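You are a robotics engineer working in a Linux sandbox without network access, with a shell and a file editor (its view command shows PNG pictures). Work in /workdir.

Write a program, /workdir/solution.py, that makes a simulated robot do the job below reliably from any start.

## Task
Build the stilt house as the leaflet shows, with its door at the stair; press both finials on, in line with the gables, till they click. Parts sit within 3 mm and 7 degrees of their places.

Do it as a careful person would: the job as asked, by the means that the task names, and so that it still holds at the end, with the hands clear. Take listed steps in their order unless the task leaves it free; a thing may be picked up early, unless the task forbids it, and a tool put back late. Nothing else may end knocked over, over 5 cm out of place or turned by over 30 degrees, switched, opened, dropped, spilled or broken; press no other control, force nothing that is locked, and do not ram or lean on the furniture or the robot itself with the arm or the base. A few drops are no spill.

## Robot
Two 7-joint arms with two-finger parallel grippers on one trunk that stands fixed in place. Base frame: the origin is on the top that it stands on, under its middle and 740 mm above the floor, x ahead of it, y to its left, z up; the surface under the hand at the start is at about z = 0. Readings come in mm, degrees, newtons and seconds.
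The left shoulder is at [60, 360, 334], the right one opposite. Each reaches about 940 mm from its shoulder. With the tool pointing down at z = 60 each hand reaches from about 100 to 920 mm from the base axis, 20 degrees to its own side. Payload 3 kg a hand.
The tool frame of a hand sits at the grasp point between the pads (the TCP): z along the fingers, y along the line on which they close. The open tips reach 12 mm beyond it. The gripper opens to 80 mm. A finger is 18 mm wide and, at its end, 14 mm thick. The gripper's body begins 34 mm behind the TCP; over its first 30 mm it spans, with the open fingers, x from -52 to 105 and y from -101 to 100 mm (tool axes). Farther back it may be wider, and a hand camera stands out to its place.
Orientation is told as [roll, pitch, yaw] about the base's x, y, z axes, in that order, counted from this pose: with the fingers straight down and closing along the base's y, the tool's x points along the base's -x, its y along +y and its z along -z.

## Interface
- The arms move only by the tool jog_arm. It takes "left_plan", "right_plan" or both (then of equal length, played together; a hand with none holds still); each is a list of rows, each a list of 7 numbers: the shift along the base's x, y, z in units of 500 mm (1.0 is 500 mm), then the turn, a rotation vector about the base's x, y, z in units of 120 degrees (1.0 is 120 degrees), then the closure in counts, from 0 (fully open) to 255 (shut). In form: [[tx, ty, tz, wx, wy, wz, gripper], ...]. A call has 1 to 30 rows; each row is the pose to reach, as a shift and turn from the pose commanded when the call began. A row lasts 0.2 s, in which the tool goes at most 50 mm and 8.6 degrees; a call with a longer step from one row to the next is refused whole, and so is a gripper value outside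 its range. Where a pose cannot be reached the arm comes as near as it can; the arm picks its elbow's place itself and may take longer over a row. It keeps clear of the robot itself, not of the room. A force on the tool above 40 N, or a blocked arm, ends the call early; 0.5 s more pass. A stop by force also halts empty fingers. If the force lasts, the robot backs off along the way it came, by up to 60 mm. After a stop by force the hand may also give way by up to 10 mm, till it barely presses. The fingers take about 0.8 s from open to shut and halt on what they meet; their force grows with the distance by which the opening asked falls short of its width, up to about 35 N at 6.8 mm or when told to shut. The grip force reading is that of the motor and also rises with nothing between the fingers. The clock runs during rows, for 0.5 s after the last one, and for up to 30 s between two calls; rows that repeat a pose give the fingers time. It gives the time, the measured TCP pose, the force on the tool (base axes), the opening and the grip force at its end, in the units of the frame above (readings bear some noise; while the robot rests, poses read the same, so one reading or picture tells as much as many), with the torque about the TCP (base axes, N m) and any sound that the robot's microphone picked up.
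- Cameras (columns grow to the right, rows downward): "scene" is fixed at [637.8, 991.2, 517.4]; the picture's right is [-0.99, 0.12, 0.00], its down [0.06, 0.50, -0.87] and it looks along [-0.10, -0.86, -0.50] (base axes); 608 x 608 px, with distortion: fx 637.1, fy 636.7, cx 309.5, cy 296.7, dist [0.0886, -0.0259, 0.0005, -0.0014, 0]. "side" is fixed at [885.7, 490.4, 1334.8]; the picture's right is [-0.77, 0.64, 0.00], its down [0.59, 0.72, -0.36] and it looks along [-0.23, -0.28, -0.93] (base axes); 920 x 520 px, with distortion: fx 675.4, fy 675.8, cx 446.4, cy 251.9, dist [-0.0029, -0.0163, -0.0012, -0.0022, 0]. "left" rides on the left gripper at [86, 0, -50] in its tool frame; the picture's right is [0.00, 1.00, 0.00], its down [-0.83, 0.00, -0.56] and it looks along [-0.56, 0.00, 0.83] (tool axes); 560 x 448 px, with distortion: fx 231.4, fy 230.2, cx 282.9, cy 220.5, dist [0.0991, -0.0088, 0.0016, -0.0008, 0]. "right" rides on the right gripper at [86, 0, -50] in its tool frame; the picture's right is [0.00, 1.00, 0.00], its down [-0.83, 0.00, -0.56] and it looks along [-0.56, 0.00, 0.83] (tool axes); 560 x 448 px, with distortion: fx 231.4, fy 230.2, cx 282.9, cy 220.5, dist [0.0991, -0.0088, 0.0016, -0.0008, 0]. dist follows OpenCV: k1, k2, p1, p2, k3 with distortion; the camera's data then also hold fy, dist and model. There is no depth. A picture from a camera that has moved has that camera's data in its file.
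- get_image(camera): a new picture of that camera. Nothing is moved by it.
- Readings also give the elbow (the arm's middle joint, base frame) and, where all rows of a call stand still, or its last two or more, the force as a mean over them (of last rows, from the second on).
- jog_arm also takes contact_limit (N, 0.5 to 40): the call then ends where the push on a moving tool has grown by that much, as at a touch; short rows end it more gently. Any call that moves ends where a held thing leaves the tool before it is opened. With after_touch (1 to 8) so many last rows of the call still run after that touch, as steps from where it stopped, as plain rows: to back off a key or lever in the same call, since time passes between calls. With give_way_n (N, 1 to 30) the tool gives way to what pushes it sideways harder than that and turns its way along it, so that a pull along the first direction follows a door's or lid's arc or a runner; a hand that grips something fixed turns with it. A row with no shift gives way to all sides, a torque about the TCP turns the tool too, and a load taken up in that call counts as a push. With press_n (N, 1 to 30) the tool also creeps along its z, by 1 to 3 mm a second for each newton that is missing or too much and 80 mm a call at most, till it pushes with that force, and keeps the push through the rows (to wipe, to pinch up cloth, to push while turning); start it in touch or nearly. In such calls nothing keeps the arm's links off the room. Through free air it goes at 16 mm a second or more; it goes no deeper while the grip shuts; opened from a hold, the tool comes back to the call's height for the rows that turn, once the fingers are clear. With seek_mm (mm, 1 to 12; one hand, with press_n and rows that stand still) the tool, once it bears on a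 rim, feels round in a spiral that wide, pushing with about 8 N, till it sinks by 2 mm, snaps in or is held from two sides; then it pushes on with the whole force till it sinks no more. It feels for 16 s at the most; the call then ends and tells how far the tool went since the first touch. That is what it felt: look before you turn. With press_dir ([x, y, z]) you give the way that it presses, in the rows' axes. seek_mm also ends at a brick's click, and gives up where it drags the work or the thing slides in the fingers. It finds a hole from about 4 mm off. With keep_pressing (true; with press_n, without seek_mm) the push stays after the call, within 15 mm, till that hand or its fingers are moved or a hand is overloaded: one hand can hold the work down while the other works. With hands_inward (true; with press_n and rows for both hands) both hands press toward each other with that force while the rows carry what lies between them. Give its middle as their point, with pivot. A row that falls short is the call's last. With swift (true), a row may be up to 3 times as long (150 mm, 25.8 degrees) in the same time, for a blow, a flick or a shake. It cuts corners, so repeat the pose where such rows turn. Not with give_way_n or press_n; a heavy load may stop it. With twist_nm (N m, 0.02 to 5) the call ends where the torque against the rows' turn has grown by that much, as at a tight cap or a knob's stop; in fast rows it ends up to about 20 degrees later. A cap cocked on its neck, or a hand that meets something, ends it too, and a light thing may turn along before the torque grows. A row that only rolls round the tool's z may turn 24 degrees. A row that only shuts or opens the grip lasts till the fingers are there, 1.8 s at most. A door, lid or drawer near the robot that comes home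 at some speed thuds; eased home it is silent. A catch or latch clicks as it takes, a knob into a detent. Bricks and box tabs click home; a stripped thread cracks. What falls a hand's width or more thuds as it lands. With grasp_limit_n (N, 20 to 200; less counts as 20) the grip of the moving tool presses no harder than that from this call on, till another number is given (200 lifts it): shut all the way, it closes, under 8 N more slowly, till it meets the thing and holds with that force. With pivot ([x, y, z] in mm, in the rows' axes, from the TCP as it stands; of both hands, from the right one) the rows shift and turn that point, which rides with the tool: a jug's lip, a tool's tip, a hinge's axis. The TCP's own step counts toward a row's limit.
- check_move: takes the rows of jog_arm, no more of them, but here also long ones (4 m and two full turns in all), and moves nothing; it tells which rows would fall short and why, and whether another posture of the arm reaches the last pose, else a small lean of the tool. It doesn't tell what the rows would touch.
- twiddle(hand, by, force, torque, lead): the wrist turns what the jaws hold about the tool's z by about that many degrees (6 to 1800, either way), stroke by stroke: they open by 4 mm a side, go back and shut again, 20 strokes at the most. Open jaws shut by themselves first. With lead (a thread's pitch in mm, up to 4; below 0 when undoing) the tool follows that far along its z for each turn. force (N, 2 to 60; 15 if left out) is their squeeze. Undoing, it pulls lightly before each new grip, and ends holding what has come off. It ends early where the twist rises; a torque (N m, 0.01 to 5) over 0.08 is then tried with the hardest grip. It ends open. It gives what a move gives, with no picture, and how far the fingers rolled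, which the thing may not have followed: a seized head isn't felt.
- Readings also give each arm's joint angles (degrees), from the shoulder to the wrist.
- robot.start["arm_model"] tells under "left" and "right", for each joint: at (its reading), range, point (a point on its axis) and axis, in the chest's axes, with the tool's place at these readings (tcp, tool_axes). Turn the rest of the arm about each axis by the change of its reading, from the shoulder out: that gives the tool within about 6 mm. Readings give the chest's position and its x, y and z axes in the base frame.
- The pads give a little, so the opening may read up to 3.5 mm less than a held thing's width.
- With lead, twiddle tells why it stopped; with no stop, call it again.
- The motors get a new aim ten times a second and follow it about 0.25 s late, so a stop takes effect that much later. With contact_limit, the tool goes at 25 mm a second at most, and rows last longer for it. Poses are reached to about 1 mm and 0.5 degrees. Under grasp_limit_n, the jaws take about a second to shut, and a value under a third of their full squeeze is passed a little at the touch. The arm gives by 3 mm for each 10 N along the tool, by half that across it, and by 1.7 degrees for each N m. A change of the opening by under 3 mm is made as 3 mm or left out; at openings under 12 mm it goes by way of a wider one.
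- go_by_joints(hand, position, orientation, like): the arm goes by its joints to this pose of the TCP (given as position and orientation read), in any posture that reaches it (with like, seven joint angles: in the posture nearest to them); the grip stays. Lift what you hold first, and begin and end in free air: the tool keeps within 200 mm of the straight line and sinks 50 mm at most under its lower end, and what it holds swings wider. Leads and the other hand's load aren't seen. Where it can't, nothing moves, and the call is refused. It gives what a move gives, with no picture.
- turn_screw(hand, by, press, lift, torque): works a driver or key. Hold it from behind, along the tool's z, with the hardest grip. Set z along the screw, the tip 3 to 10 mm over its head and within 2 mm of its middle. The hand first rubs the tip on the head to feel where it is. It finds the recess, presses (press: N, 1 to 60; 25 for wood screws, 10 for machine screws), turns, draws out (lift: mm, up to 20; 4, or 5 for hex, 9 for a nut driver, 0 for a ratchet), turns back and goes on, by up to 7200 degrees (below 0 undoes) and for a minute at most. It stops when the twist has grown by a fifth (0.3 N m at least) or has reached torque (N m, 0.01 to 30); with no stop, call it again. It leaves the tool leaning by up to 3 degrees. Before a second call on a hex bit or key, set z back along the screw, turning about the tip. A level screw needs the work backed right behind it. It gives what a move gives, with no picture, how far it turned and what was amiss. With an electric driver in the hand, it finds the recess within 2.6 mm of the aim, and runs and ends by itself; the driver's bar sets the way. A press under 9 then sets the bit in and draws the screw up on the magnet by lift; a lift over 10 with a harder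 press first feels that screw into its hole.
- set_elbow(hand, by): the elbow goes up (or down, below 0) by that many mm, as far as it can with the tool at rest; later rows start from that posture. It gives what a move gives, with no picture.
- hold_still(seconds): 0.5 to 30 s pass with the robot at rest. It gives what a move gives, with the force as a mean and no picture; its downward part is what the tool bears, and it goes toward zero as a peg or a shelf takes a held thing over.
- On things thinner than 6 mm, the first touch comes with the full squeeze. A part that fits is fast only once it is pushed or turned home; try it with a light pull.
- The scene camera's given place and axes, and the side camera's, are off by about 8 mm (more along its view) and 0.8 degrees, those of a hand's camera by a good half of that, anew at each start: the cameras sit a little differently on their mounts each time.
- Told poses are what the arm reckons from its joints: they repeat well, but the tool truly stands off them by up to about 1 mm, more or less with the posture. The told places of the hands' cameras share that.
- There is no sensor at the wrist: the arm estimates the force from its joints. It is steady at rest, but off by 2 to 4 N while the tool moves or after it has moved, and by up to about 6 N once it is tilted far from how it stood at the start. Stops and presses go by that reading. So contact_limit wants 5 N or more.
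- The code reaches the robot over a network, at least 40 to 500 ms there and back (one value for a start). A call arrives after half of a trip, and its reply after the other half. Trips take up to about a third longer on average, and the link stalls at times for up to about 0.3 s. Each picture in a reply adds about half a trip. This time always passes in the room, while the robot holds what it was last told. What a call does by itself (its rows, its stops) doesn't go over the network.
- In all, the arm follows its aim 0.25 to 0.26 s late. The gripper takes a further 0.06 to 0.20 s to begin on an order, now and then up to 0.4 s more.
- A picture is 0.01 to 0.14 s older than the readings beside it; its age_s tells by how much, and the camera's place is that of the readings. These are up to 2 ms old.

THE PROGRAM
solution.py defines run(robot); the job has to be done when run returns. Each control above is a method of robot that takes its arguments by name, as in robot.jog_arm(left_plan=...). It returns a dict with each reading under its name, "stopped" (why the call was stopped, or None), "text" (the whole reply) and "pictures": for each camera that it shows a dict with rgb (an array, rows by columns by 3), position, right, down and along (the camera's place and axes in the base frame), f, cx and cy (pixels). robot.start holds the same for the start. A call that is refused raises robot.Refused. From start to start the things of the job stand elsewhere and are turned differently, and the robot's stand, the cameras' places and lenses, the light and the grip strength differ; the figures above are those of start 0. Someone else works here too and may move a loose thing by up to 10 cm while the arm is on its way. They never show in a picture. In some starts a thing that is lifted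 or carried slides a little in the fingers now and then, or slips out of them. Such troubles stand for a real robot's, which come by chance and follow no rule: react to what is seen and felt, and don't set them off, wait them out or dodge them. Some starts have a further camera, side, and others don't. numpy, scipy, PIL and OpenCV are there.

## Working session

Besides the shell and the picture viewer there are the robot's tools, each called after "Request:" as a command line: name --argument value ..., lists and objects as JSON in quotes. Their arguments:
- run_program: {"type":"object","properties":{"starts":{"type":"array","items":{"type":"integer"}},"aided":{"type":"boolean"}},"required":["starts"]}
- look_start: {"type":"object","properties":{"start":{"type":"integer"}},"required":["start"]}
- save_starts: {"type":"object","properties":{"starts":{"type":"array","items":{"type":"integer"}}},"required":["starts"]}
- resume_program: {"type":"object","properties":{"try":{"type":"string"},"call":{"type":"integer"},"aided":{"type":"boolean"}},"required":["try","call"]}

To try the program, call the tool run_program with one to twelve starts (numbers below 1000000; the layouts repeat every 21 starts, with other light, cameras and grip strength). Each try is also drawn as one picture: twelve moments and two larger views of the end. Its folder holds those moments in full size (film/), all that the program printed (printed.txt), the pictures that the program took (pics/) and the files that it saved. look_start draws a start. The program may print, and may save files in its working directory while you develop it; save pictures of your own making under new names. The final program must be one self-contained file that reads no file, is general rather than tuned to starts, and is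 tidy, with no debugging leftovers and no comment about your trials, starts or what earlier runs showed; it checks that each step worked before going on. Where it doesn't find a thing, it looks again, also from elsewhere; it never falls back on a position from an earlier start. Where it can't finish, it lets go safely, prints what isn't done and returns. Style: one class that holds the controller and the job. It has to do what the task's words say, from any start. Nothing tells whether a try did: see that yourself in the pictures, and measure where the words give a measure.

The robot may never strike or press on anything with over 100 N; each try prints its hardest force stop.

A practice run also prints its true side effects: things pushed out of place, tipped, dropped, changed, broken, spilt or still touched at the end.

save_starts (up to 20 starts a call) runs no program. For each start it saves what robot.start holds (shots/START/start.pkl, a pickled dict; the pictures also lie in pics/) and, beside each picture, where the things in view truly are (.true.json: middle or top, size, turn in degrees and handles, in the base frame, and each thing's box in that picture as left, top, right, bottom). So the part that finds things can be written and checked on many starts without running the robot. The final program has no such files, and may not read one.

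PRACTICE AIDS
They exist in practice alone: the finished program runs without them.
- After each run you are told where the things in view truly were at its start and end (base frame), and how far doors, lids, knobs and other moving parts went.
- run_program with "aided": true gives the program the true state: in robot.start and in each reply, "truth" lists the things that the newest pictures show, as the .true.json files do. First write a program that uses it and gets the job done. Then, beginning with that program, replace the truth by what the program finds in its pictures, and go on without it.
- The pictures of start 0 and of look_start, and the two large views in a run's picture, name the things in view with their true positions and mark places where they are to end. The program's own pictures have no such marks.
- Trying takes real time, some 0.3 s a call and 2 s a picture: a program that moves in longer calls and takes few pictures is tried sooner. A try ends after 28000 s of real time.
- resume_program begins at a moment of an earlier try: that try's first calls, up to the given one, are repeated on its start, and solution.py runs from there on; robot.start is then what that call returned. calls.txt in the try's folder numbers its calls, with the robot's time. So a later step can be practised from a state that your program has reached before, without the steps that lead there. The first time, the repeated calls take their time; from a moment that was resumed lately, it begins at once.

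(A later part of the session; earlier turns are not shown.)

Request:
resume_program --try "024_start93" --call 340

```text
start 93: the program ran to its end; ended at 890 s after 239 calls; force stops 0; side effects: hut steps is still touched; picture: runs/025_start93/film.png
truly, at the start (base frame, mm): garden board middle [598.0, 88.0, 9.0], turned 96.0 degrees; stilt middle [592.0, -245.0, 42.0], turned 90.0 degrees; stilt middle [544.0, -245.0, 42.0], turned 90.0 degrees; stilt middle [496.0, -245.0, 42.0], turned 90.0 degrees; stilt middle [448.0, -245.0, 42.0], turned 90.0 degrees; house floor middle [610.0, 314.0, 18.0], turned 100.0 degrees; window wall middle [558.0, -110.0, 37.0], turned 90.0 degrees; door wall middle [613.0, -110.0, 37.0], turned 90.0 degrees; gable middle [503.0, -110.0, 58.0], turned 90.0 degrees; gable middle [448.0, -110.0, 58.0], turned 90.0 degrees; tiled stair middle [636.0, 434.0, 29.0], turned -66.0 degrees; model jar middle [432.0, 256.0, 17.0], turned -46.0 degrees; house roof middle [401.0, 414.0, 45.0], turned 176.0 degrees; crossed finial middle [558.0, 496.0, 8.0], turned -91.0 degrees; crossed finial middle [519.0, 399.0, 8.0], turned 92.0 degrees; leaflet middle [220.0, 77.0, 133.0], turned 77.0 degrees
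truly, at the end (base frame, mm): garden board middle [598.0, 88.0, 9.0], turned 96.0 degrees; stilt middle [559.0, 39.0, 42.0], turned 97.0 degrees; stilt middle [549.0, 127.0, 42.0], turned -83.0 degrees; stilt middle [601.0, 44.0, 42.0], turned -83.0 degrees; stilt middle [591.0, 132.0, 42.0], turned -83.0 degrees; house floor middle [575.0, 86.0, 84.0], turned 97.0 degrees; window wall middle [540.0, 82.0, 95.0], turned 97.0 degrees; door wall middle [610.0, 90.0, 95.0], turned 97.0 degrees; gable middle [582.0, 27.0, 116.0], turned 7.0 degrees; gable middle [568.0, 145.0, 116.0], turned -174.0 degrees; tiled stair middle [650.0, 93.0, 55.0], turned 96.0 degrees; model jar middle [654.0, 141.0, 30.0], turned -88.0 degrees; house roof middle [401.0, 414.0, 45.0], turned 176.0 degrees; crossed finial middle [558.0, 496.0, 8.0], turned -91.0 degrees; crossed finial middle [519.0, 399.0, 8.0], turned 92.0 degrees; leaflet middle [220.0, 77.0, 133.0], turned 77.0 degrees
pos r0.7 h 4.4 3.4 F-2 -> 0.5 board [ 0.6 -0.4 -0.1] [-0.  0.  0.]
p3 r0.7 h 0.2 False board [-0.   0.2  0. ] [-0. -0. -0.]
p5 r0.7 h 4.6 -0.0 F3 -> -0.1 board [ 0.3 -0.3  0.1] [-0.   0.  -0.1]
pos r0.8 h 4.4 4.3 F2 -> 3.7 board [ 0.1  0.2 -0.1] [-0.  -0.   0.1]
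p3 r0.8 h 5.2 0.2 F3 -> 0.2 board [-0.1  0.  -0.1] [-0. -0.  0.]
p5 r0.8 h 0.1 False board [-0.7  0.   0.1] [ 0. -0.  0.]
pos r0.9 h 5.1 5.0 F3 -> 5.0 board [-0.   0.1  0.2] [ 0. -0. -0.]
p3 r0.9 h 5.1 0.1 F1 -> 0.0 board [-0.1  0.2  0.1] [-0.  -0.  -0.1]
p5 r0.9 h 4.5 4.9 F3 -> 5.0 board [-0.2  0.  -0.1] [ 0. -0. -0.]
pos r1.0 h 4.7 3.8 F-2 -> 0.4 board [ 0.3  0.1 -0. ] [0.  0.  0.1]
p3 r1.0 h 4.6 0.8 F3 -> 0.8 board [ 0.2 -0.   0.1] [-0.   0.   0.1]
p5 r1.0 h 5.0 3.7 F3 -> 3.3 board [-0.2 -0.1  0.1] [-0.  0. -0.]
pos r1.1 h 4.9 4.9 F3 -> 4.0 board [ 0.2 -0.   0. ] [-0.  0.  0.]
p3 r1.1 h 5.0 5.2 F0 -> 4.7 board [ 0.  -0.1 -0.1] [-0. -0. -0.]
p5 r1.1 h 4.7 4.6 F3 -> 3.7 board [-0.1  0.2 -0.1] [-0. -0. -0.]
pos r1.2 h 5.1 4.6 F2 -> 3.7 board [ 0.1 -0.3  0.1] [ 0.  0. -0.]
p3 r1.2 h 5.3 0.1 F-1 -> 0.1 board [ 0.3 -0.6 -0. ] [ 0.  0. -0.]
p5 r1.2 h 5.2 4.6 F2 -> 4.6 board [ 0.  -0.2 -0.1] [ 0.   0.  -0.1]
pos r1.3 h 5.0 4.8 F2 -> 4.8 board [-0.1 -0.1  0.2] [ 0. -0. -0.]
p3 r1.3 h 5.6 4.2 F-1 -> 0.6 board [-0.1  0.9 -0. ] [0.  0.  0.2]
p5 r1.3 h 5.2 2.3 F-1 -> 0.3 board [-0.1  0.2  0.1] [0.  0.  0.3]
pos r1.4 h 5.1 3.4 F1 -> 0.2 board [-0.3 -0.1 -0.1] [-0.  -0.   0.1]
p3 r1.4 h 5.1 0.5 F-2 -> -0.0 board [-0.3 -0.5  0.1] [-0.   0.  -0.2]
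p5 r1.4 h 4.9 4.8 F2 -> 4.9 board [-0.3 -0.2 -0. ] [-0. -0.  0.]
END clock 889 cpu 36 real 605 calls 239
MISHAPS [] OPEN ['stair', 'roof', 'finial', 'finial']
```

```bash
cd /workdir; cat > /tmp/m.py <<'E'
RESUME='/workdir/runs/024_start91/cp_326.pkl'; SEAT=10
def MAIN(s):
    s.seats=s.make_seats(); seat=s.seats[SEAT]; arm=[a for a in s.arms.values() if a.load][0]; twin=np.eye(4); t=arm.load
    for k in range(7):
      an=k*2.4; r=0.8+0.1*k
      for F0,R,turns,n in ((2,2.0,3,24),(3,2.8,3.5,28),(2,2.8,3.5,28),(1,2.4,3.5,28)):
        s.glide(arm,s.raised(s.home(seat)@inv(arm.grasp),12),15); s.measure_load(arm,s.both_views(arm),seat.base); b0=s.board.pose
        aim=s.moved(s.home(seat),(r*np.cos(an),r*np.sin(an),0)); h=s.lower(arm,aim,seat.entry); h1=h2=None
        if h>2:
            z0=arm.tool[2,3]; u=np.arange(1,n+1)/n; c=(0.4+(R-0.4)*u)*np.exp(2j*np.pi*turns*u); c=np.append(c,0)
            P=[s.moved(arm.tool,(x.real,x.imag,0)) for x in c]
            s.note_move(s.robot.jog_arm(**{arm.name+'_plan':s.rows(arm,P)},press_n=F0,press_dir=[0,0,-1])); h1=h+arm.tool[2,3]-z0
            s.glide(arm,s.raised(arm.tool,-h1-0.8),1.5,contact_limit=8); h2=h+arm.tool[2,3]-z0
        s.glide(arm,s.raised(arm.tool,8),5); s.both_views(arm)
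        print(f'F{F0} R{R} r{r:.1f} h {h:.1f}', h1 is not None and f'{h1:.1f} -> {h2:.1f}','board %.1f'%norm(s.difference(b0,s.board.pose)[0]),loud=True)
E
dev/build.sh dev /tmp/m.py
```

```text
(no output)
```

Request:
resume_program --try "024_start91" --call 326

```text
start 91: the program ran to its end; ended at 905 s after 273 calls; force stops 0; side effects: hut front is still touched; hut steps is still touched; picture: runs/026_start91/film.png
truly, at the start (base frame, mm): garden board middle [494.0, 94.0, 9.0], turned 63.0 degrees; stilt middle [592.0, -245.0, 42.0], turned 90.0 degrees; stilt middle [544.0, -245.0, 42.0], turned 90.0 degrees; stilt middle [496.0, -245.0, 42.0], turned 90.0 degrees; stilt middle [448.0, -245.0, 42.0], turned 90.0 degrees; house floor middle [645.0, 379.0, 18.0], turned -86.0 degrees; window wall middle [558.0, -110.0, 37.0], turned 90.0 degrees; door wall middle [613.0, -110.0, 37.0], turned 90.0 degrees; gable middle [503.0, -110.0, 58.0], turned 90.0 degrees; gable middle [448.0, -110.0, 58.0], turned 90.0 degrees; tiled stair middle [635.0, 511.0, 29.0], turned -115.0 degrees; model jar middle [667.0, 185.0, 17.0], turned -29.0 degrees; house roof middle [489.0, 322.0, 45.0], turned 92.0 degrees; crossed finial middle [511.0, 567.0, 8.0], turned -172.0 degrees; crossed finial middle [526.0, 475.0, 8.0], turned -149.0 degrees; leaflet middle [205.0, 83.0, 133.0], turned 91.0 degrees
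truly, at the end (base frame, mm): garden board middle [487.0, 111.0, 9.0], turned 64.0 degrees; stilt middle [428.0, 90.0, 42.0], turned 64.0 degrees; stilt middle [467.0, 169.0, 42.0], turned 64.0 degrees; stilt middle [466.0, 72.0, 42.0], turned -116.0 degrees; stilt middle [505.0, 151.0, 42.0], turned -116.0 degrees; house floor middle [466.0, 121.0, 84.0], turned 64.0 degrees; window wall middle [434.0, 137.0, 95.0], turned 64.0 degrees; door wall middle [498.0, 106.0, 95.0], turned 64.0 degrees; gable middle [440.0, 68.0, 116.0], turned -26.0 degrees; gable middle [492.0, 175.0, 116.0], turned 154.0 degrees; tiled stair middle [536.0, 87.0, 48.0], turned 64.0 degrees; model jar middle [563.0, 125.0, 30.0], turned 177.0 degrees; house roof middle [489.0, 322.0, 45.0], turned 92.0 degrees; crossed finial middle [511.0, 567.0, 8.0], turned -172.0 degrees; crossed finial middle [526.0, 475.0, 8.0], turned -149.0 degrees; leaflet middle [205.0, 83.0, 133.0], turned 91.0 degrees
F2 R2.0 r0.8 h 4.6 3.5 -> 3.5 board 0.2
F3 R2.8 r0.8 h 0.4 False board 0.5
F2 R2.8 r0.8 h 0.6 False board 0.2
F1 R2.4 r0.8 h 5.1 0.3 -> 0.3 board 1.1
F2 R2.0 r0.9 h 4.5 4.6 -> 4.0 board 0.3
F3 R2.8 r0.9 h 5.0 0.2 -> 0.1 board 1.3
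F2 R2.8 r0.9 h 4.7 0.7 -> 0.6 board 0.6
F1 R2.4 r0.9 h 0.2 False board 1.2
F2 R2.0 r1.0 h 5.0 0.0 -> 0.0 board 0.7
F3 R2.8 r1.0 h -0.2 False board 0.3
F2 R2.8 r1.0 h 5.1 -0.1 -> -0.1 board 0.2
F1 R2.4 r1.0 h 0.6 False board 0.3
F2 R2.0 r1.1 h 5.2 0.3 -> 0.2 board 0.5
F3 R2.8 r1.1 h 4.9 -0.2 -> -0.2 board 0.9
F2 R2.8 r1.1 h 5.0 -0.3 -> -0.3 board 1.3
F1 R2.4 r1.1 h 4.8 -0.1 -> -0.1 board 1.3
F2 R2.0 r1.2 h 4.2 4.3 -> 3.8 board 0.3
F3 R2.8 r1.2 h 4.4 4.0 -> 3.3 board 0.2
F2 R2.8 r1.2 h 5.3 0.1 -> 0.1 board 1.2
F1 R2.4 r1.2 h 9.9 0.3 -> 0.3 board 0.7
F2 R2.0 r1.3 h 8.7 5.2 -> 5.2 board 0.1
F3 R2.8 r1.3 h 9.0 0.0 -> 0.0 board 0.9
F2 R2.8 r1.3 h 9.2 3.2 -> 0.2 board 0.6
F1 R2.4 r1.3 h 8.7 0.2 -> 0.2 board 0.4
F2 R2.0 r1.4 h 9.4 3.8 -> 0.7 board 0.8
F3 R2.8 r1.4 h 10.6 10.4 -> 10.5 board 0.3
F2 R2.8 r1.4 h 9.0 0.2 -> 0.2 board 1.4
F1 R2.4 r1.4 h 10.1 2.2 -> 0.3 board 0.9
END clock 905 cpu 41 real 895 calls 273
MISHAPS [] OPEN ['stair', 'roof', 'finial', 'finial']
```

```bash
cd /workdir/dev
cat > /tmp/e1.py <<'E'
import sys; sys.path.insert(0,'/workdir/dev')
from ed import *
method('p91','lower','''
    def lower(self, arm, goal, entry):
        """Lowers a held part into its place. Tells how far above it the part has stopped."""
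        tool = goal @ inv(arm.grasp)
        high = self.raised(tool, entry + 2)
        self.glide(arm, high, 5)
        self.jog(arm, [high] + self.line(high, self.raised(tool, -0.8), 1.5), contact_limit=8)
        return arm.tool[2, 3] - tool[2, 3]

    def rub_in(self, arm, height, radius):
        """Leads a part that bears on a rim round a spiral, so lightly that what is below stays.

        The part stands that high above its place; tells how high it stands afterwards.
        """
        level, shares = arm.tool[2, 3] - height, np.linspace(0, 1, 19)
        places = radius * (0.4 + 0.6 * shares) * np.exp(4.5j * np.pi * shares)
        spiral = [self.moved(arm.tool, (place.real, place.imag, 0)) for place in places]
        self.jog(arm, spiral + [arm.tool], press_n=2, press_dir=[0, 0, -1])
        self.glide(arm, self.raised(arm.tool, level - 0.8 - arm.tool[2, 3]), 1.5, contact_limit=8)
        return arm.tool[2, 3] - level
''')
method('p91','insert','''
    def goes_in(self, arm, seat, aim):
        """Lowers a held part toward a seat and rubs it in if need be. Tells whether it is in."""
        height = self.lower(arm, aim, seat.entry)
        for radius in () if seat.kind == "finial" else (2, 3.2):
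            if 0.35 * seat.entry <= height < seat.entry + 3:
                height = self.rub_in(arm, height, radius)
        return height < 0.35 * seat.entry

    def insert(self, arm, seat, twin):
        """Sets a held part into its seat. If it stays out, it is lifted and tried a little aside."""
        thing = arm.load
        self.bring_over(arm, seat, twin)
        top = arm.tool[2, 3]
        try:
            for nudge in self.NUDGES:
                access = self.hover(arm, seat, twin)
                goal = self.home(seat) @ twin
                along_pads = self.unit(np.cross(access.low.tool[:3, 1], (0, 0, 1)))
                if self.goes_in(arm, seat, self.moved(goal, nudge * along_pads)):
                    self.release(arm, access)
                    thing.pose = goal
                    return
            arm.vain.append(arm.tool)
            raise RuntimeError(f"the {thing.kind} does not go in")
        except RuntimeError:
            self.lift(arm, max(30, top - arm.tool[2, 3]))
            raise
''')
sub('p0_','''    # How far aside of its aim a part is set in at each try: along the pads and across them.
    NUDGES = ((0, 0), (0, 0), (0.9, 0), (-0.9, 0), (0, 0.7), (0, -0.7), (1.8, 0), (-1.8, 0))
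''','''    # How far aside of its aim, along the pads, a part is set in at each try.
    NUDGES = (0, 0, 1.5, -1.5)
''')
sub('p7_','''slack + 0.2 * norm(each.tool - start.tool)),''','''slack + 0.2 * norm((each.tool - start.tool)[:2])),''')
sub('/workdir/dev/logs.py','''wrap('put_down',''','''wrap('rub_in', lambda s, r, c, arm, h, radius: print(f'  rub {radius} {h:.1f} -> {r:.1f}'))
wrap('put_down',''')
sub('/workdir/dev/logs.py',"""'press_n' in k and print""","""k.get('press_n', 0) > 3 and print""")
sub('/workdir/dev/fake.py',"if 'press_n' in k: b.clicked=True","if k.get('press_n',0)>3: b.clicked=True")
E
python /tmp/e1.py; cd ..; for s in 81 88 92 93; do echo "#### $s"; grep -B7 -A7 "slid too far\|as it hung" runs/024_start$s/log.txt | cut -c1-150 | sed 's/stopped=stopped in row.*/stop/'; done
```

```text
#### 81
 press 12 F [-2.   0.6 13.1] [ 0.5  0.  -1.4] 3.7 True
  roof slip [1.4 0.1 0. ]
 [371] seat m0.67 [-0.1  0.1  0. ] [0.7 0.2 0.4]
== finial 13 @call 371 t=612
 plan left c51 w16 lean 30/30 open 36/32
 [375] confirm m0.80 [-0.7  0.   0.1] [ 0.  -0.   0.1]
 [381] load m0.72/0.73 s1 [ 0.5  1.  -0.4] [ 0.4 -1.7 -0.1] base None vis [200]
Trying again: the finial has slid too far in the fingers.
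== finial 13 @call 381 t=635
 [383] load m0.66/0.68 s1 [ 0.2 -0.   0. ] [-0.   0.8  0. ] base None vis [200]
 lower 1.3 F [-3.1  1.1  5.6] off [ 0.7 -0.2  1.3]
 put down [554.6 390.1  19.7]
 [387] MISS finial by lose m0.68 at [540.  390.   10.7] 
Trying again: the finial had to be laid down as it hung.
   find level=True 0.75 (array([544., 389.,   8.]), [-1.0, -0.01, -0.0])
  [394] best place finial m0.75 views 3 [544.  389.3   7.6] [-1.0, -0.01, -0.0]
  [399] best place finial m0.79 views 5 [544.1 389.2   7.5] [-1.0, -0.01, -0.01]
  check
== finial 13 @call 399 t=681
 plan left c94 w16 lean 20/70 open 36/32
 [406] confirm m0.83 [-0.3 -0.  -0.1] [ 0.   0.  -0.2]
#### 88
 [54] load m0.74/0.74 s1 [-0.1  0.2  0.2] [-0.1  0.2  0.2] base [-0.  0.  0.] [ 0. -0.  0.] vis [128, 50]
 lower -0.1 F [-1.1 -0.3  4.2] off [ 0.4  0.4 -0.1]
 [60] seat m0.73 [-0.2  0.3  0.8] [-0.1 -0.3  0. ]
== stilt 1 @call 60 t=121
 plan right c26 w12 lean 0/0 open 32/28
 [67] confirm m0.81 [-0.4 -0.1  0.2] [-0. -0. -0.]
 [77] load m0.64/0.71 s15 [ -1.1  -0.9 -11.8] [ 0.2  7.8 -0.5] base [-0.  0. -0.] [-0.  0.  0.] vis [88, 74]
Trying again: the stilt has slid too far in the fingers.
== stilt 1 @call 77 t=156
 [84] load m0.62/0.62 s2 [0.2 0.9 0.1] [-0.1 -0.5  0.2] base [ 0.  0. -0.] [ 0.1 -0.1 -0. ] vis [91, 74]
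 [87] load m0.61/0.63 s1 [0.1 0.  0. ] [-0.1  0.5  0.1] base [0. 0. 0.] [ 0. -0. -0.] vis [91, 77]
 lower 0.2 F [-0.2  0.5  1.8] off [ 0.1 -0.3  0.2]
 [93] seat m0.72 [ 0.6 -0.   0.4] [-0.  -0.2  0.6]
== stilt 2 @call 93 t=184
 plan right c20 w12 lean 0/0 open 32/28
#### 92
 press 12 F [-1.9  0.9 12.6] [-0.9  0.2 -1.4] 3.6 True
  roof slip [0.3 0.5 0. ]
 [357] seat m0.63 [0.1 0.  0. ] [ 0.5  0.5 -0.2]
== finial 13 @call 357 t=633
 plan left c90 w34.3 lean 30/30 open 54/50
 [361] confirm m0.76 [0.3 0.5 0.2] [ 0.  -0.  -0.1]
 [367] load m0.79/0.75 s2 [ 1.1  1.9 -0.5] [ 0.7 -0.2 -0.1] base None vis [207]
Trying again: the finial has slid too far in the fingers.
== finial 13 @call 367 t=654
 [367] hand over left w34 > w16
 [376] load m0.60/0.64 s1 [-0.  -0.1  1. ] [-0.1  0.1  0.4] base None vis [80, 207]
 [383] load m0.70/0.66 s1 [-0.4  0.3 -0.5] [ 0.4  0.2 -0.2] base None vis [124, 94]
 [389] load m0.62/0.70 s1 [ 0.7  0.6 -0.8] [ 0.1 -0.2  0.7] base [ 0.2  0.1 -0.3] [ 0.1  0.  -0.1] vis [126, 92]
 [392] load m0.70/0.71 s0 [0.  0.4 0.2] [-0.3  0.3 -0.1] base [ 0.   0.1 -0.1] [0. 0. 0.] vis [125, 95]
 lower -0.9 F [ 0.8 -1.7  1. ] off [ 0.5  0.1 -0.9]
#### 93
 [386] load m0.74/0.81 s2 [ 0.3 -0.6  0.1] [-0.  -0.   0.1] base [-0.1 -0.1 -0.3] [ 0.  0. -0.] vis [435, 239]
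 [389] load m0.80/0.82 s1 [-0.2 -0.2 -0. ] [ 0.1 -0.1  0. ] base [-0.1 -0.  -0. ] [ 0.   0.  -0.1] vis [435, 302]
 lower 0.2 F [3.8 0.7 1.1] off [-0.1  0.3  0.2]
 [395] seat m0.83 [ 0.1 -0.3  0. ] [-0.1  0.1  0. ]
== finial 12 @call 395 t=672
 plan left c93 w16 lean 40/50 open 36/32
 [399] confirm m0.84 [ 0.4 -0.7  0.1] [-0.  -0.  -0.3]
Trying again: the finial has slid too far in the fingers.
== finial 12 @call 403 t=687
 [406] load m0.65/0.70 s1 [-0.2  0.1  0.2] [0.3 0.2 0.1] base [0.  0.1 0. ] [-0.  0. -0.] vis [159, 90]
 [409] load m0.57/0.59 s1 [-0.1 -0.3 -0.1] [ 0.4 -0.1  0.1] base [0. 0. 0.] [-0. -0. -0.] vis [150, 94]
 lower -1.2 F [3.2 1.7 2.1] off [ 0.4  0.1 -1.2]
  roof slip [ 0.  -0.3 -0. ]
 [415] seat m0.63 [0.5 0.5 1.8] [ -0.5   0.4 -39.5]
== finial 12 @call 415 t=704
```

```bash
cd /workdir; ls; wc -l src/*; cat dev/build.sh; cat dev/ff.sh
```

```text
dev
pics
runs
shots
solution.py
src
start0
v
    65 src/p0_head.py
    74 src/p1_geometry.py
   244 src/p2_shapes.py
   124 src/p3_arm.py
    70 src/p4_motion.py
   235 src/p5_views.py
   225 src/p6_search.py
   215 src/p7_room.py
   324 src/p8_plan.py
   212 src/p90_stock.py
   292 src/p91_handle.py
   199 src/p92_job.py
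  2279 total
#!/bin/bash
# build.sh final | dev ["extra python" | file]
cd /workdir
cat $(ls src/p*.py | LC_ALL=C sort) > solution.py
if [ "$1" != final ]; then cat dev/harness.py >> solution.py; if [ -f "$2" ]; then cat "$2" >> solution.py; else echo -e "$2" >> solution.py; fi; fi
python -c "import solution"
#!/bin/bash
cd /workdir/dev; export OMP_NUM_THREADS=1 OPENBLAS_NUM_THREADS=1
echo ${@:-$(seq 0 20)} | tr ' ' '\n' | timeout 560 xargs -P2 -n1 python fake.py 2>&1 | sort -n
```

```bash
cd /workdir; cat src/p91_handle.py
```

```text
    # ------------------------------------------------------------------ picking and placing

    def house(self):
        return [self.board] + [thing for thing in self.things if thing.seat]

    @staticmethod
    def home(seat):
        return seat.base.pose @ seat.pose

    def lose(self, thing, reason):
        """Puts a thing down as missing, and ends the present attempt."""
        self.miss(thing)
        raise RuntimeError(f"the {thing.kind} {reason}")

    def confirm(self, thing, views):
        """Measures a lying part anew."""
        turn = thing.kind != "jar" or abs(thing.pose[2, 2]) < 0.9
        merit = self.search_about(thing, views, thing.pose, self.spread((2, 2, 0), (0, 0, 3 * turn)),
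                                  self.on_level(2, 4 * turn))
        if merit < self.LEAST_MERIT:
            self.lose(thing, "is not where it was")

    def lift(self, arm, rise):
        """Takes a tool up from a grip, slowly at first."""
        start, slow, out, top = (self.over(arm.tool, height) for height in (0, 15, 30, rise))
        self.jog(arm, self.line(start, slow, 5) + self.line(slow, out, 20) + self.line(out, top, 20))

    def close_on(self, arm, thing, grasp, poses):
        """Leads open fingers through poses onto a part and shuts them. Tells whether they hold it."""
        opening = arm.opening
        self.jog(arm, poses, contact_limit=9)
        if norm((arm.tool - poses[-1])[:, 3]) < 2.5:
            self.set_opening(arm, 0)
            if max(grasp.width - 4.5, 1.5) < arm.opening < grasp.width + 3:
                arm.load, arm.grasp = thing, inv(arm.tool) @ thing.pose
                arm.width = min(grasp.width, arm.opening + 1.5)
                return True
            self.set_opening(arm, opening)
        return False

    def grip(self, thing, plan):
        """Comes down on a part and takes hold of it."""
        top, out, tool = (self.over(thing.pose @ plan.grasp.tool, height) for height in (plan.pick.rise, 29, 0))
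        self.glide(plan.arm, top)
        if not self.close_on(plan.arm, thing, plan.grasp, self.line(top, out, 10) + self.line(out, tool, 10)):
            plan.arm.vain.append(tool)
            self.lift(plan.arm, plan.pick.rise)
            self.lose(thing, "is not felt where it was seen")

    def approach(self, plan):
        self.set_opening(plan.arm, plan.pick.low.opening)
        self.travel(plan.arm, plan.pick.top)

    def pick(self, thing, plan):
        self.approach(plan)
        self.confirm(thing, [self.look(plan.arm)])
        self.grip(thing, plan)
        self.lift(plan.arm, plan.pick.rise)

    def two_views(self, arm):
        """A view of each hand; where they disagree, that of this hand counts."""
        views = [self.look(arm), self.look(self.other(arm))]
        views[0].play, views[1].play = 0.15, 1.0
        return views

    def both_views(self, arm):
        """A view of each hand, and the house measured anew as the working hand sees it."""
        views = self.two_views(arm)
        self.fit(views, [(self.house(), self.spread((1.5, 1.5, 0.4), (0.02, 0.02, 0.5)))], (5, 3, 2))
        if self.merit(self.board, views) < 0.2:
            self.lose(self.board, "is not where it was")
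        return views

    def search_load(self, arm, views, slack):
        """Seeks a held part in the plane of the pads, more widely if it has slid. Tells its merit."""
        for shift, turn, count in ((4, 5, 1200), (12, 5, 5000), (16, 20, 6000), (4, 5, 1200)):
            start, slide = arm.load.pose, self.spread((shift, 0.3, shift), (0.5, turn, 0.5), arm.tool)
            merit = self.search_about(arm.load, views, arm.tool, slide, slack, count)
            if merit > 0.6 and self.travelled(arm.load, start) < 2:
                break
        return merit

    def measure_load(self, arm, views, base=None):
        """Measures how a part sits in the fingers, and where the part that is to bear it is.

        Tells whether the part is made out, and how far it has slid.
        """
        load, start = arm.load, arm.load.pose
        slack = self.spread((1.5, 0.5, 1.5), (0.7, 2, 0.7), arm.tool)
        merit = self.search_load(arm, views, slack)
        plain = merit > self.LEAST_MERIT + 0.1 * (self.travelled(load, start) > 10)
        if not plain:
            load.pose = start
        groups = [([load], slack)]
        if base:
            groups.append(([base], self.spread((0.4, 0.4, 0.3), (0.1, 0.1, 0.3))))
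        if base and base is not self.board:
            groups.append((self.without(self.house(), [base]), self.spread(0.2, 0.05)))
        self.fit(views, groups, (3, 2, 1.5, 1.5))
        arm.grasp = inv(arm.tool) @ load.pose
        return plain, self.travelled(load, start)

    def lower(self, arm, goal, entry):
        """Lowers a held part into its place. Tells how far above it the part has stopped."""
        tool = goal @ inv(arm.grasp)
        high = self.raised(tool, entry + 2)
        self.glide(arm, high, 5)
        self.jog(arm, [high] + self.line(high, self.raised(tool, -0.8), 1.5), contact_limit=8)
        return arm.tool[2, 3] - tool[2, 3]

    def rub_in(self, arm, height, radius):
        """Leads a part that bears on a rim round a spiral, so lightly that what is below stays.

        The part stands that high above its place; tells how high it stands afterwards.
        """
        level, shares = arm.tool[2, 3] - height, np.linspace(0, 1, 19)
        places = radius * (0.4 + 0.6 * shares) * np.exp(4.5j * np.pi * shares)
        spiral = [self.moved(arm.tool, (place.real, place.imag, 0)) for place in places]
        self.jog(arm, spiral + [arm.tool], press_n=2, press_dir=[0, 0, -1])
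        self.glide(arm, self.raised(arm.tool, level - 0.8 - arm.tool[2, 3]), 1.5, contact_limit=8)
        return arm.tool[2, 3] - level

    def release(self, arm, access):
        arm.load = None
        self.set_opening(arm, access.low.opening)
        self.lift(arm, access.rise)

    def put_down(self, plan):
        """Sets a held part down on the table."""
        arm, thing = plan.arm, plan.arm.load
        self.travel(arm, plan.place.top)
        self.measure_load(arm, [self.look(arm)])
        access = self.way_in(thing, plan.pose)
        self.lower(arm, self.raised(plan.pose, -2), 8)
        self.release(arm, access)
        thing.pose, thing.astray = plan.pose, False

    def hand_over(self, plan):
        """Passes a held part to the other hand."""
        giver, taker, thing = plan.first.arm, plan.second.arm, plan.first.arm.load
        self.park(taker)
        self.set_opening(taker, plan.taking.near.opening)
        self.travel(giver, plan.giving.near)
        if not self.try_travel(taker, plan.taking.away):
            raise RuntimeError("the hands do not get together")
        self.measure_load(giver, self.two_views(taker))
        if not self.hands_fit(self.present_grasp(giver), plan.second.grasp, 2):
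            raise RuntimeError(f"the {thing.kind} has slid too far in the fingers")
        tool = thing.pose @ plan.second.grasp.tool
        self.glide(taker, tool @ self.pose((0, 0, -60)))
        taken = self.close_on(taker, thing, plan.second.grasp, self.line(taker.tool, tool, 10))
        leaver, stances = (giver, plan.giving) if taken else (taker, plan.taking)
        leaver.load = None
        self.set_opening(leaver, stances.near.opening)
        self.glide(leaver, leaver.tool @ inv(stances.near.tool) @ stances.away.tool, 15)
        if not taken:
            raise RuntimeError(f"the other hand does not get hold of the {thing.kind}")
        self.measure_load(taker, self.two_views(taker))

    def bring_over(self, arm, seat, twin):
        """Carries a held part high over its seat, and looks at it from new sides till it is plain."""
        thing, watcher = arm.load, self.other(arm)
        for _ in range(3):
            access = self.way_in(thing, self.home(seat) @ twin)
            self.travel(arm, access.top)
            self.post_watcher(thing, access, seat.entry + 7)
            plain, slide = self.measure_load(arm, self.both_views(arm), seat.base)
            if plain and slide < 5:
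                break
            watcher.vain.append(watcher.tool)

    def hover(self, arm, seat, twin):
        """Holds a part just over its seat and measures both there. Returns the stances for going in."""
        access = self.way_in(arm.load, self.home(seat) @ twin)
        for _ in range(3):
            self.glide(arm, self.raised(access.low.tool, seat.entry + 7), 15)
            _, slide = self.measure_load(arm, self.both_views(arm), seat.base)
            access = self.way_in(arm.load, self.home(seat) @ twin)
            if slide < 4:
                break
        return access

    def goes_in(self, arm, seat, aim):
        """Lowers a held part toward a seat and rubs it in if need be. Tells whether it is in."""
        height = self.lower(arm, aim, seat.entry)
        for radius in () if seat.kind == "finial" else (2, 3.2):
            if 0.35 * seat.entry <= height < seat.entry + 3:
                height = self.rub_in(arm, height, radius)
        return height < 0.35 * seat.entry

    def insert(self, arm, seat, twin):
        """Sets a held part into its seat. If it stays out, it is lifted and tried a little aside."""
        thing = arm.load
        self.bring_over(arm, seat, twin)
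        top = arm.tool[2, 3]
        try:
            for nudge in self.NUDGES:
                access = self.hover(arm, seat, twin)
                goal = self.home(seat) @ twin
                along_pads = self.unit(np.cross(access.low.tool[:3, 1], (0, 0, 1)))
                if self.goes_in(arm, seat, self.moved(goal, nudge * along_pads)):
                    self.release(arm, access)
                    thing.pose = goal
                    return
            arm.vain.append(arm.tool)
            raise RuntimeError(f"the {thing.kind} does not go in")
        except RuntimeError:
            self.lift(arm, max(30, top - arm.tool[2, 3]))
            raise

    def way_in(self, thing, goal):
        """The stances for setting a held part down at a pose."""
        plan = self.plan_move(thing, [goal])
        if not plan:
            raise RuntimeError(f"the {thing.kind} has slid too far in the fingers")
        return plan.place

    def check_seat(self, arm, thing):
        """Measures a part that was let go, and notes whether it sits in a seat."""
        anchor, pose = self.board.pose, thing.pose
        views = self.both_views(arm)
        thing.pose = self.board.pose @ inv(anchor) @ pose
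        if thing.kind == "finial":
            self.measure_roof(views, thing)
        turn = 0 if thing.kind == "jar" else 3
        self.fit(views, [([thing], self.spread(1.5, (2, 2, turn)))], (4, 3, 2, 1.5, 1.5))
        self.settle(thing)
        if self.merit(thing, views) < self.LEAST_MERIT or not thing.seat:
            self.lose(thing, "is not seen in its seat")

    def measure_roof(self, views, finial):
        """Measures how far the roof, with its finials, has slid along its ridge."""
        roof, = self.of_kind("roof")
        group = [roof] + [each for each in self.of_kind("finial") if each.seat or each is finial]
        self.fit(views, [(group, self.spread((3, 0.2, 0.2), 0.1, roof.pose))], (6, 4, 3, 2, 1.5))

    def roof_slip(self):
        """The shift by which the roof stands off its seat along its ridge."""
        roof, = self.of_kind("roof")
        home = self.home(roof.seat)
        return home[:3, 0] * (home[:3, 0] @ (roof.pose - home)[:3, 3])

    def sits(self, thing, seat):
        """Whether a part sits in a seat. A loose finial may be turned anyhow, and the roof may slide."""
        seen = inv(self.home(seat)) @ thing.pose @ self.nearest_twin(thing, seat)
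        loose, turn = seat.kind == "finial" and not seat.clicked, abs(self.twist(np.eye(4), seen))
        off = (seen[:3, 3] - (0, 0, 2 * loose)) * (0.4 if seat.kind == "roof" else 1, 1, 1)
        return (norm(off) < 2.5 + loose and self.lean(seen) < 6 + 4 * loose
                and (turn < 6 or loose or seat.kind == "jar"))

    def settle(self, thing):
        """Notes the seat that a part sits in. One that bears others takes on the seat's sides."""
        thing.seat = next((seat for seat in self.seats if seat.kind == thing.kind and self.sits(thing, seat)), None)
        if thing.seat and any(seat.base is thing for seat in self.seats):
            thing.pose = thing.pose @ self.nearest_twin(thing, thing.seat)

    def nearest_twin(self, thing, seat):
        """The turn that leaves a part looking the same and brings it most in line with a seat."""
        return min(thing.shape.twins, key=lambda twin: abs(self.twist(self.home(seat), thing.pose @ twin)))

    def press_on(self, finial, seat):
        """Takes a finial on its peg by its cross, turns it and presses it home.

        The hand also keeps the roof from sliding along its ridge, and draws it back if it has.
        """
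        cross = self.pose((0, 0, 25.5), (0, 0, 90)) @ self.TOOL_DOWN
        grasps = [Record(tool=twin @ cross, width=4, cost=0) for twin in finial.shape.twins]
        twin = self.nearest_twin(finial, seat)
        plan = self.plan_move(finial, [self.home(seat) @ twin], grasps)
        if not plan:
            raise RuntimeError("no hand can turn the finial")
        arm = plan.arm
        self.approach(plan)
        self.post_watcher(finial, plan.pick, 0)
        self.check_seat(arm, finial)
        self.grip(finial, plan)
        slip = self.roof_slip()
        tool = self.moved(arm.tool, -slip, (0, 0, self.twist(finial.pose, self.home(seat) @ twin)))
        self.glide(arm, tool, 1)
        for thing in [seat.base] + [each for each in self.of_kind("finial") if each.seat]:
            thing.pose = self.moved(thing.pose, -slip)
        self.clicked = seat.clicked
        for force in (8, 12, 16, 20, 25, 30, 30):
            if not self.clicked:
                self.jog(arm, [self.raised(tool, arm.tool[2, 3] - tool[2, 3])] * 8, press_n=force)
        seat.clicked = self.clicked
        self.release(arm, plan.place)
        finial.pose = self.home(seat) @ twin
        self.check_seat(arm, finial)
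        if not seat.clicked:
            raise RuntimeError("the finial does not click")
```

```bash
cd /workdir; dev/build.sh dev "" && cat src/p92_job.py
```

```text
    # ------------------------------------------------------------------ the job

    def make_seats(self):
        """The leaflet's steps: each part, what bears it, its place there, and how deep it goes in."""
        steps = [("stilt", "board", (x, y, 6), 0, 12) for y in (44, 2) for x in (-44, 44)]
        steps += [("floor", "board", (0, 23, 66), 0, 11),
                  ("window wall", "floor", (0, 35.5, 8), 0, 8),
                  ("door wall", "floor", (0, -35.5, 8), 0, 8),
                  ("gable", "floor", (-59.5, 0, 8), 90, 8), ("gable", "floor", (59.5, 0, 8), 90, 8),
                  ("jar", "board", (47, -62, 13), 0, 5), ("stair", "board", (0, -53.5, 13), 0, 5),
                  ("roof", "floor", (0, 0, 40.3), 0, 12),
                  ("finial", "roof", (-57, 0, 82), 0, 8), ("finial", "roof", (57, 0, 82), 0, 8)]
        return [Record(kind=kind, base=self.of_kind(base)[0], entry=entry, clicked=False, mishaps=0,
                       pose=self.pose(place, (0, 0, yaw))) for kind, base, place, yaw, entry in steps]

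    def of_kind(self, kind):
        return [thing for thing in self.things if thing.kind == kind]

    def twins(self, seat):
        """The ways in which a part may go into its seat; a finial first goes on loose, turned anyhow."""
        if seat.kind == "finial":
            return [self.pose((0, 0, 2.5), (0, 0, yaw)) for yaw in range(0, 360, 20)]
        return self.shapes[seat.kind].twins

    def goals(self, seat):
        return [self.home(seat) @ twin for twin in self.twins(seat)]

    def lay_aside(self, thing, plan):
        if not self.holder(thing):
            self.pick(thing, plan)
        self.put_down(plan)

    def pass_on(self, thing, plan):
        """Hands a part over; one that lies is only picked up, and measured for a new plan."""
        if self.holder(thing):
            self.hand_over(plan)
        else:
            self.pick(thing, plan.first)
            self.measure_load(plan.first.arm, [self.look(plan.first.arm)])

    def plan_regrip(self, thing, goals):
        """A move that lays a part down so that one hand can then bring it to a goal, or None."""
        known = {}
        return self.plan_aside(thing, self.first_rests(thing.kind)[0],
                               lambda: self.plan_move(thing, goals, None, self.FAIR_COST, known))

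    def clear_neighbour(self, thing, goals):
        """Lays aside a loose part that hinders another one, where it lies or at its goal."""
        places = np.array([self.middle(thing), goals[0][:3, 3]])
        loose = sorted(filter(self.is_loose, self.standing(thing)),
                       key=lambda each: cdist(self.carry(each.pose, each.shape.corners), places).min())
        stuck = not self.plan_move(thing, [thing.pose])
        for count in range(1, 6 if stuck else 3):
            with self.supposing(loose[:count], self.pose((0, 0, -1000))):
                helps = (self.plan_move(thing, [thing.pose]) if stuck else
                         self.plan_move(thing, goals, dearest=self.FAIR_COST) or self.plan_regrip(thing, goals))
            for other in loose[count - 1::-1] if helps else []:
                if plan := self.plan_aside(other, other.pose):
                    self.lay_aside(other, plan)
                    return True
        return False

    def set_down(self, arm):
        """Frees a hand. Its part is laid down as it was laid out if that can be done, or else as it hangs."""
        thing = arm.load
        if plan := self.plan_aside(thing, self.first_rests(thing.kind)[0]):
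            self.put_down(plan)
            return
        for height in (0, 10, 25):
            if plan := self.plan_aside(thing, self.TOOL_DOWN @ arm.grasp, height=height):
                self.put_down(plan)
                self.lose(thing, "had to be laid down as it hung")
        raise RuntimeError(f"there is no room for the {thing.kind}")

    def empty_hands(self):
        for arm in self.arms.values():
            if arm.load:
                self.set_down(arm)

    def make_way(self, thing, goals):
        """Does one thing toward bringing a part to a goal, if one hand cannot do that at once."""
        holder = self.holder(thing)
        if (holder or thing.astray) and (plan := self.plan_pass(thing, goals)):
            self.pass_on(thing, plan)
        elif plan := self.plan_regrip(thing, goals):
            self.lay_aside(thing, plan)
        elif holder:
            self.set_down(holder)
        elif thing.astray and (plan := self.plan_aside(thing, thing.pose)):
            self.lay_aside(thing, plan)
        elif not self.clear_neighbour(thing, goals):
            if not (plan := self.plan_pass(thing, goals)):
                return False
            self.pass_on(thing, plan)
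        return True

    def candidates(self, seat):
        """The parts for a seat: one that is held or lies on the board, or else all, the farthest first."""
        things = [thing for thing in self.of_kind(seat.kind) if not thing.seat]
        things.sort(key=lambda thing: (thing.astray, -thing.pose[0, 3]))
        return ([thing for thing in things if self.holder(thing)]
                or [thing for thing in things if thing.astray and
                    abs(self.carry(inv(self.board.pose), self.middle(thing))[:2]).max() < 110] or things)

    def choose(self, seat):
        """A part for a seat and a plan for it, after making way for it if need be."""
        dearest = self.FAIR_COST
        for rounds_left in range(10, -1, -1):
            things, goals = self.candidates(seat), self.goals(seat)
            for thing in things:
                if plan := self.plan_move(thing, goals, dearest=dearest):
                    return thing, plan
            if dearest == np.inf:
                break
            if rounds_left < 2 or not any(self.make_way(thing, goals) for thing in things):
                dearest = np.inf
        seat.mishaps += 3
        self.empty_hands()
        self.lose(things[0], "cannot be gripped")

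    def fill(self, seat):
        thing, plan = self.choose(seat)
        twin = self.twins(seat)[plan.index]
        if not self.holder(thing):
            self.post_watcher(thing, plan.place, seat.entry + 7, plan.pick)
            self.pick(thing, plan)
        seat.clicked = False
        self.insert(plan.arm, seat, twin)
        self.check_seat(plan.arm, thing)

    def occupant(self, seat):
        return next((thing for thing in self.things if thing.seat is seat), None)

    def open_seats(self):
        return [seat for seat in self.seats
                if not self.occupant(seat) or (seat.kind == "finial" and not seat.clicked)]

    def work_on(self, seat):
        """Does what is next for a seat. After a mishap the job goes on from how things then are."""
        try:
            if seat.mishaps % 3 == 2:
                self.empty_hands()
            if self.occupant(seat):
                self.press_on(self.occupant(seat), seat)
            else:
                self.fill(seat)
        except (RuntimeError, self.robot.Refused) as mishap:
            seat.mishaps += 1
            if seat.mishaps > 7:
                raise
            print(f"Trying again: {mishap}.")
        self.find_missing()

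    def inspect(self):
        """Looks at the finished house from all round."""
        views = self.look_about(self.middle(self.board) + (0, 0, 90), 290, 40, 3)
        self.check_things(self.house(), views)
        self.find_missing()

    def centre_roof(self):
        """Draws the roof back by a finial if it stands off its seat."""
        for seat in self.seats[:-3:-1] * 2:
            if norm(self.roof_slip()) > 1.5:
                self.work_on(seat)

    def build(self):
        self.take_stock()
        self.seats = self.make_seats()
        for _ in range(3):
            while seats := self.open_seats():
                self.work_on(seats[0])
            self.centre_roof()
            self.inspect()
            if not self.open_seats():
                return
        raise RuntimeError("parts keep leaving their seats")

    def clear_hands(self):
        """Sets down what a hand still holds, and takes both hands away."""
        for _ in range(3):
            with contextlib.suppress(RuntimeError, self.robot.Refused):
                self.empty_hands()
        for arm in self.arms.values():
            with contextlib.suppress(RuntimeError, self.robot.Refused):
                self.back_off(arm)
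                self.park(arm)

    def run(self):
        try:
            self.build()
        except (RuntimeError, self.robot.Refused) as trouble:
            left = ", ".join(seat.kind for seat in self.open_seats()) if self.seats else "all parts"
            print(f"Not done, since {trouble}. Not in place: {left or 'nothing that is known of'}.")
        self.clear_hands()


def run(robot):
    StiltHouseBuilder(robot).run()
```

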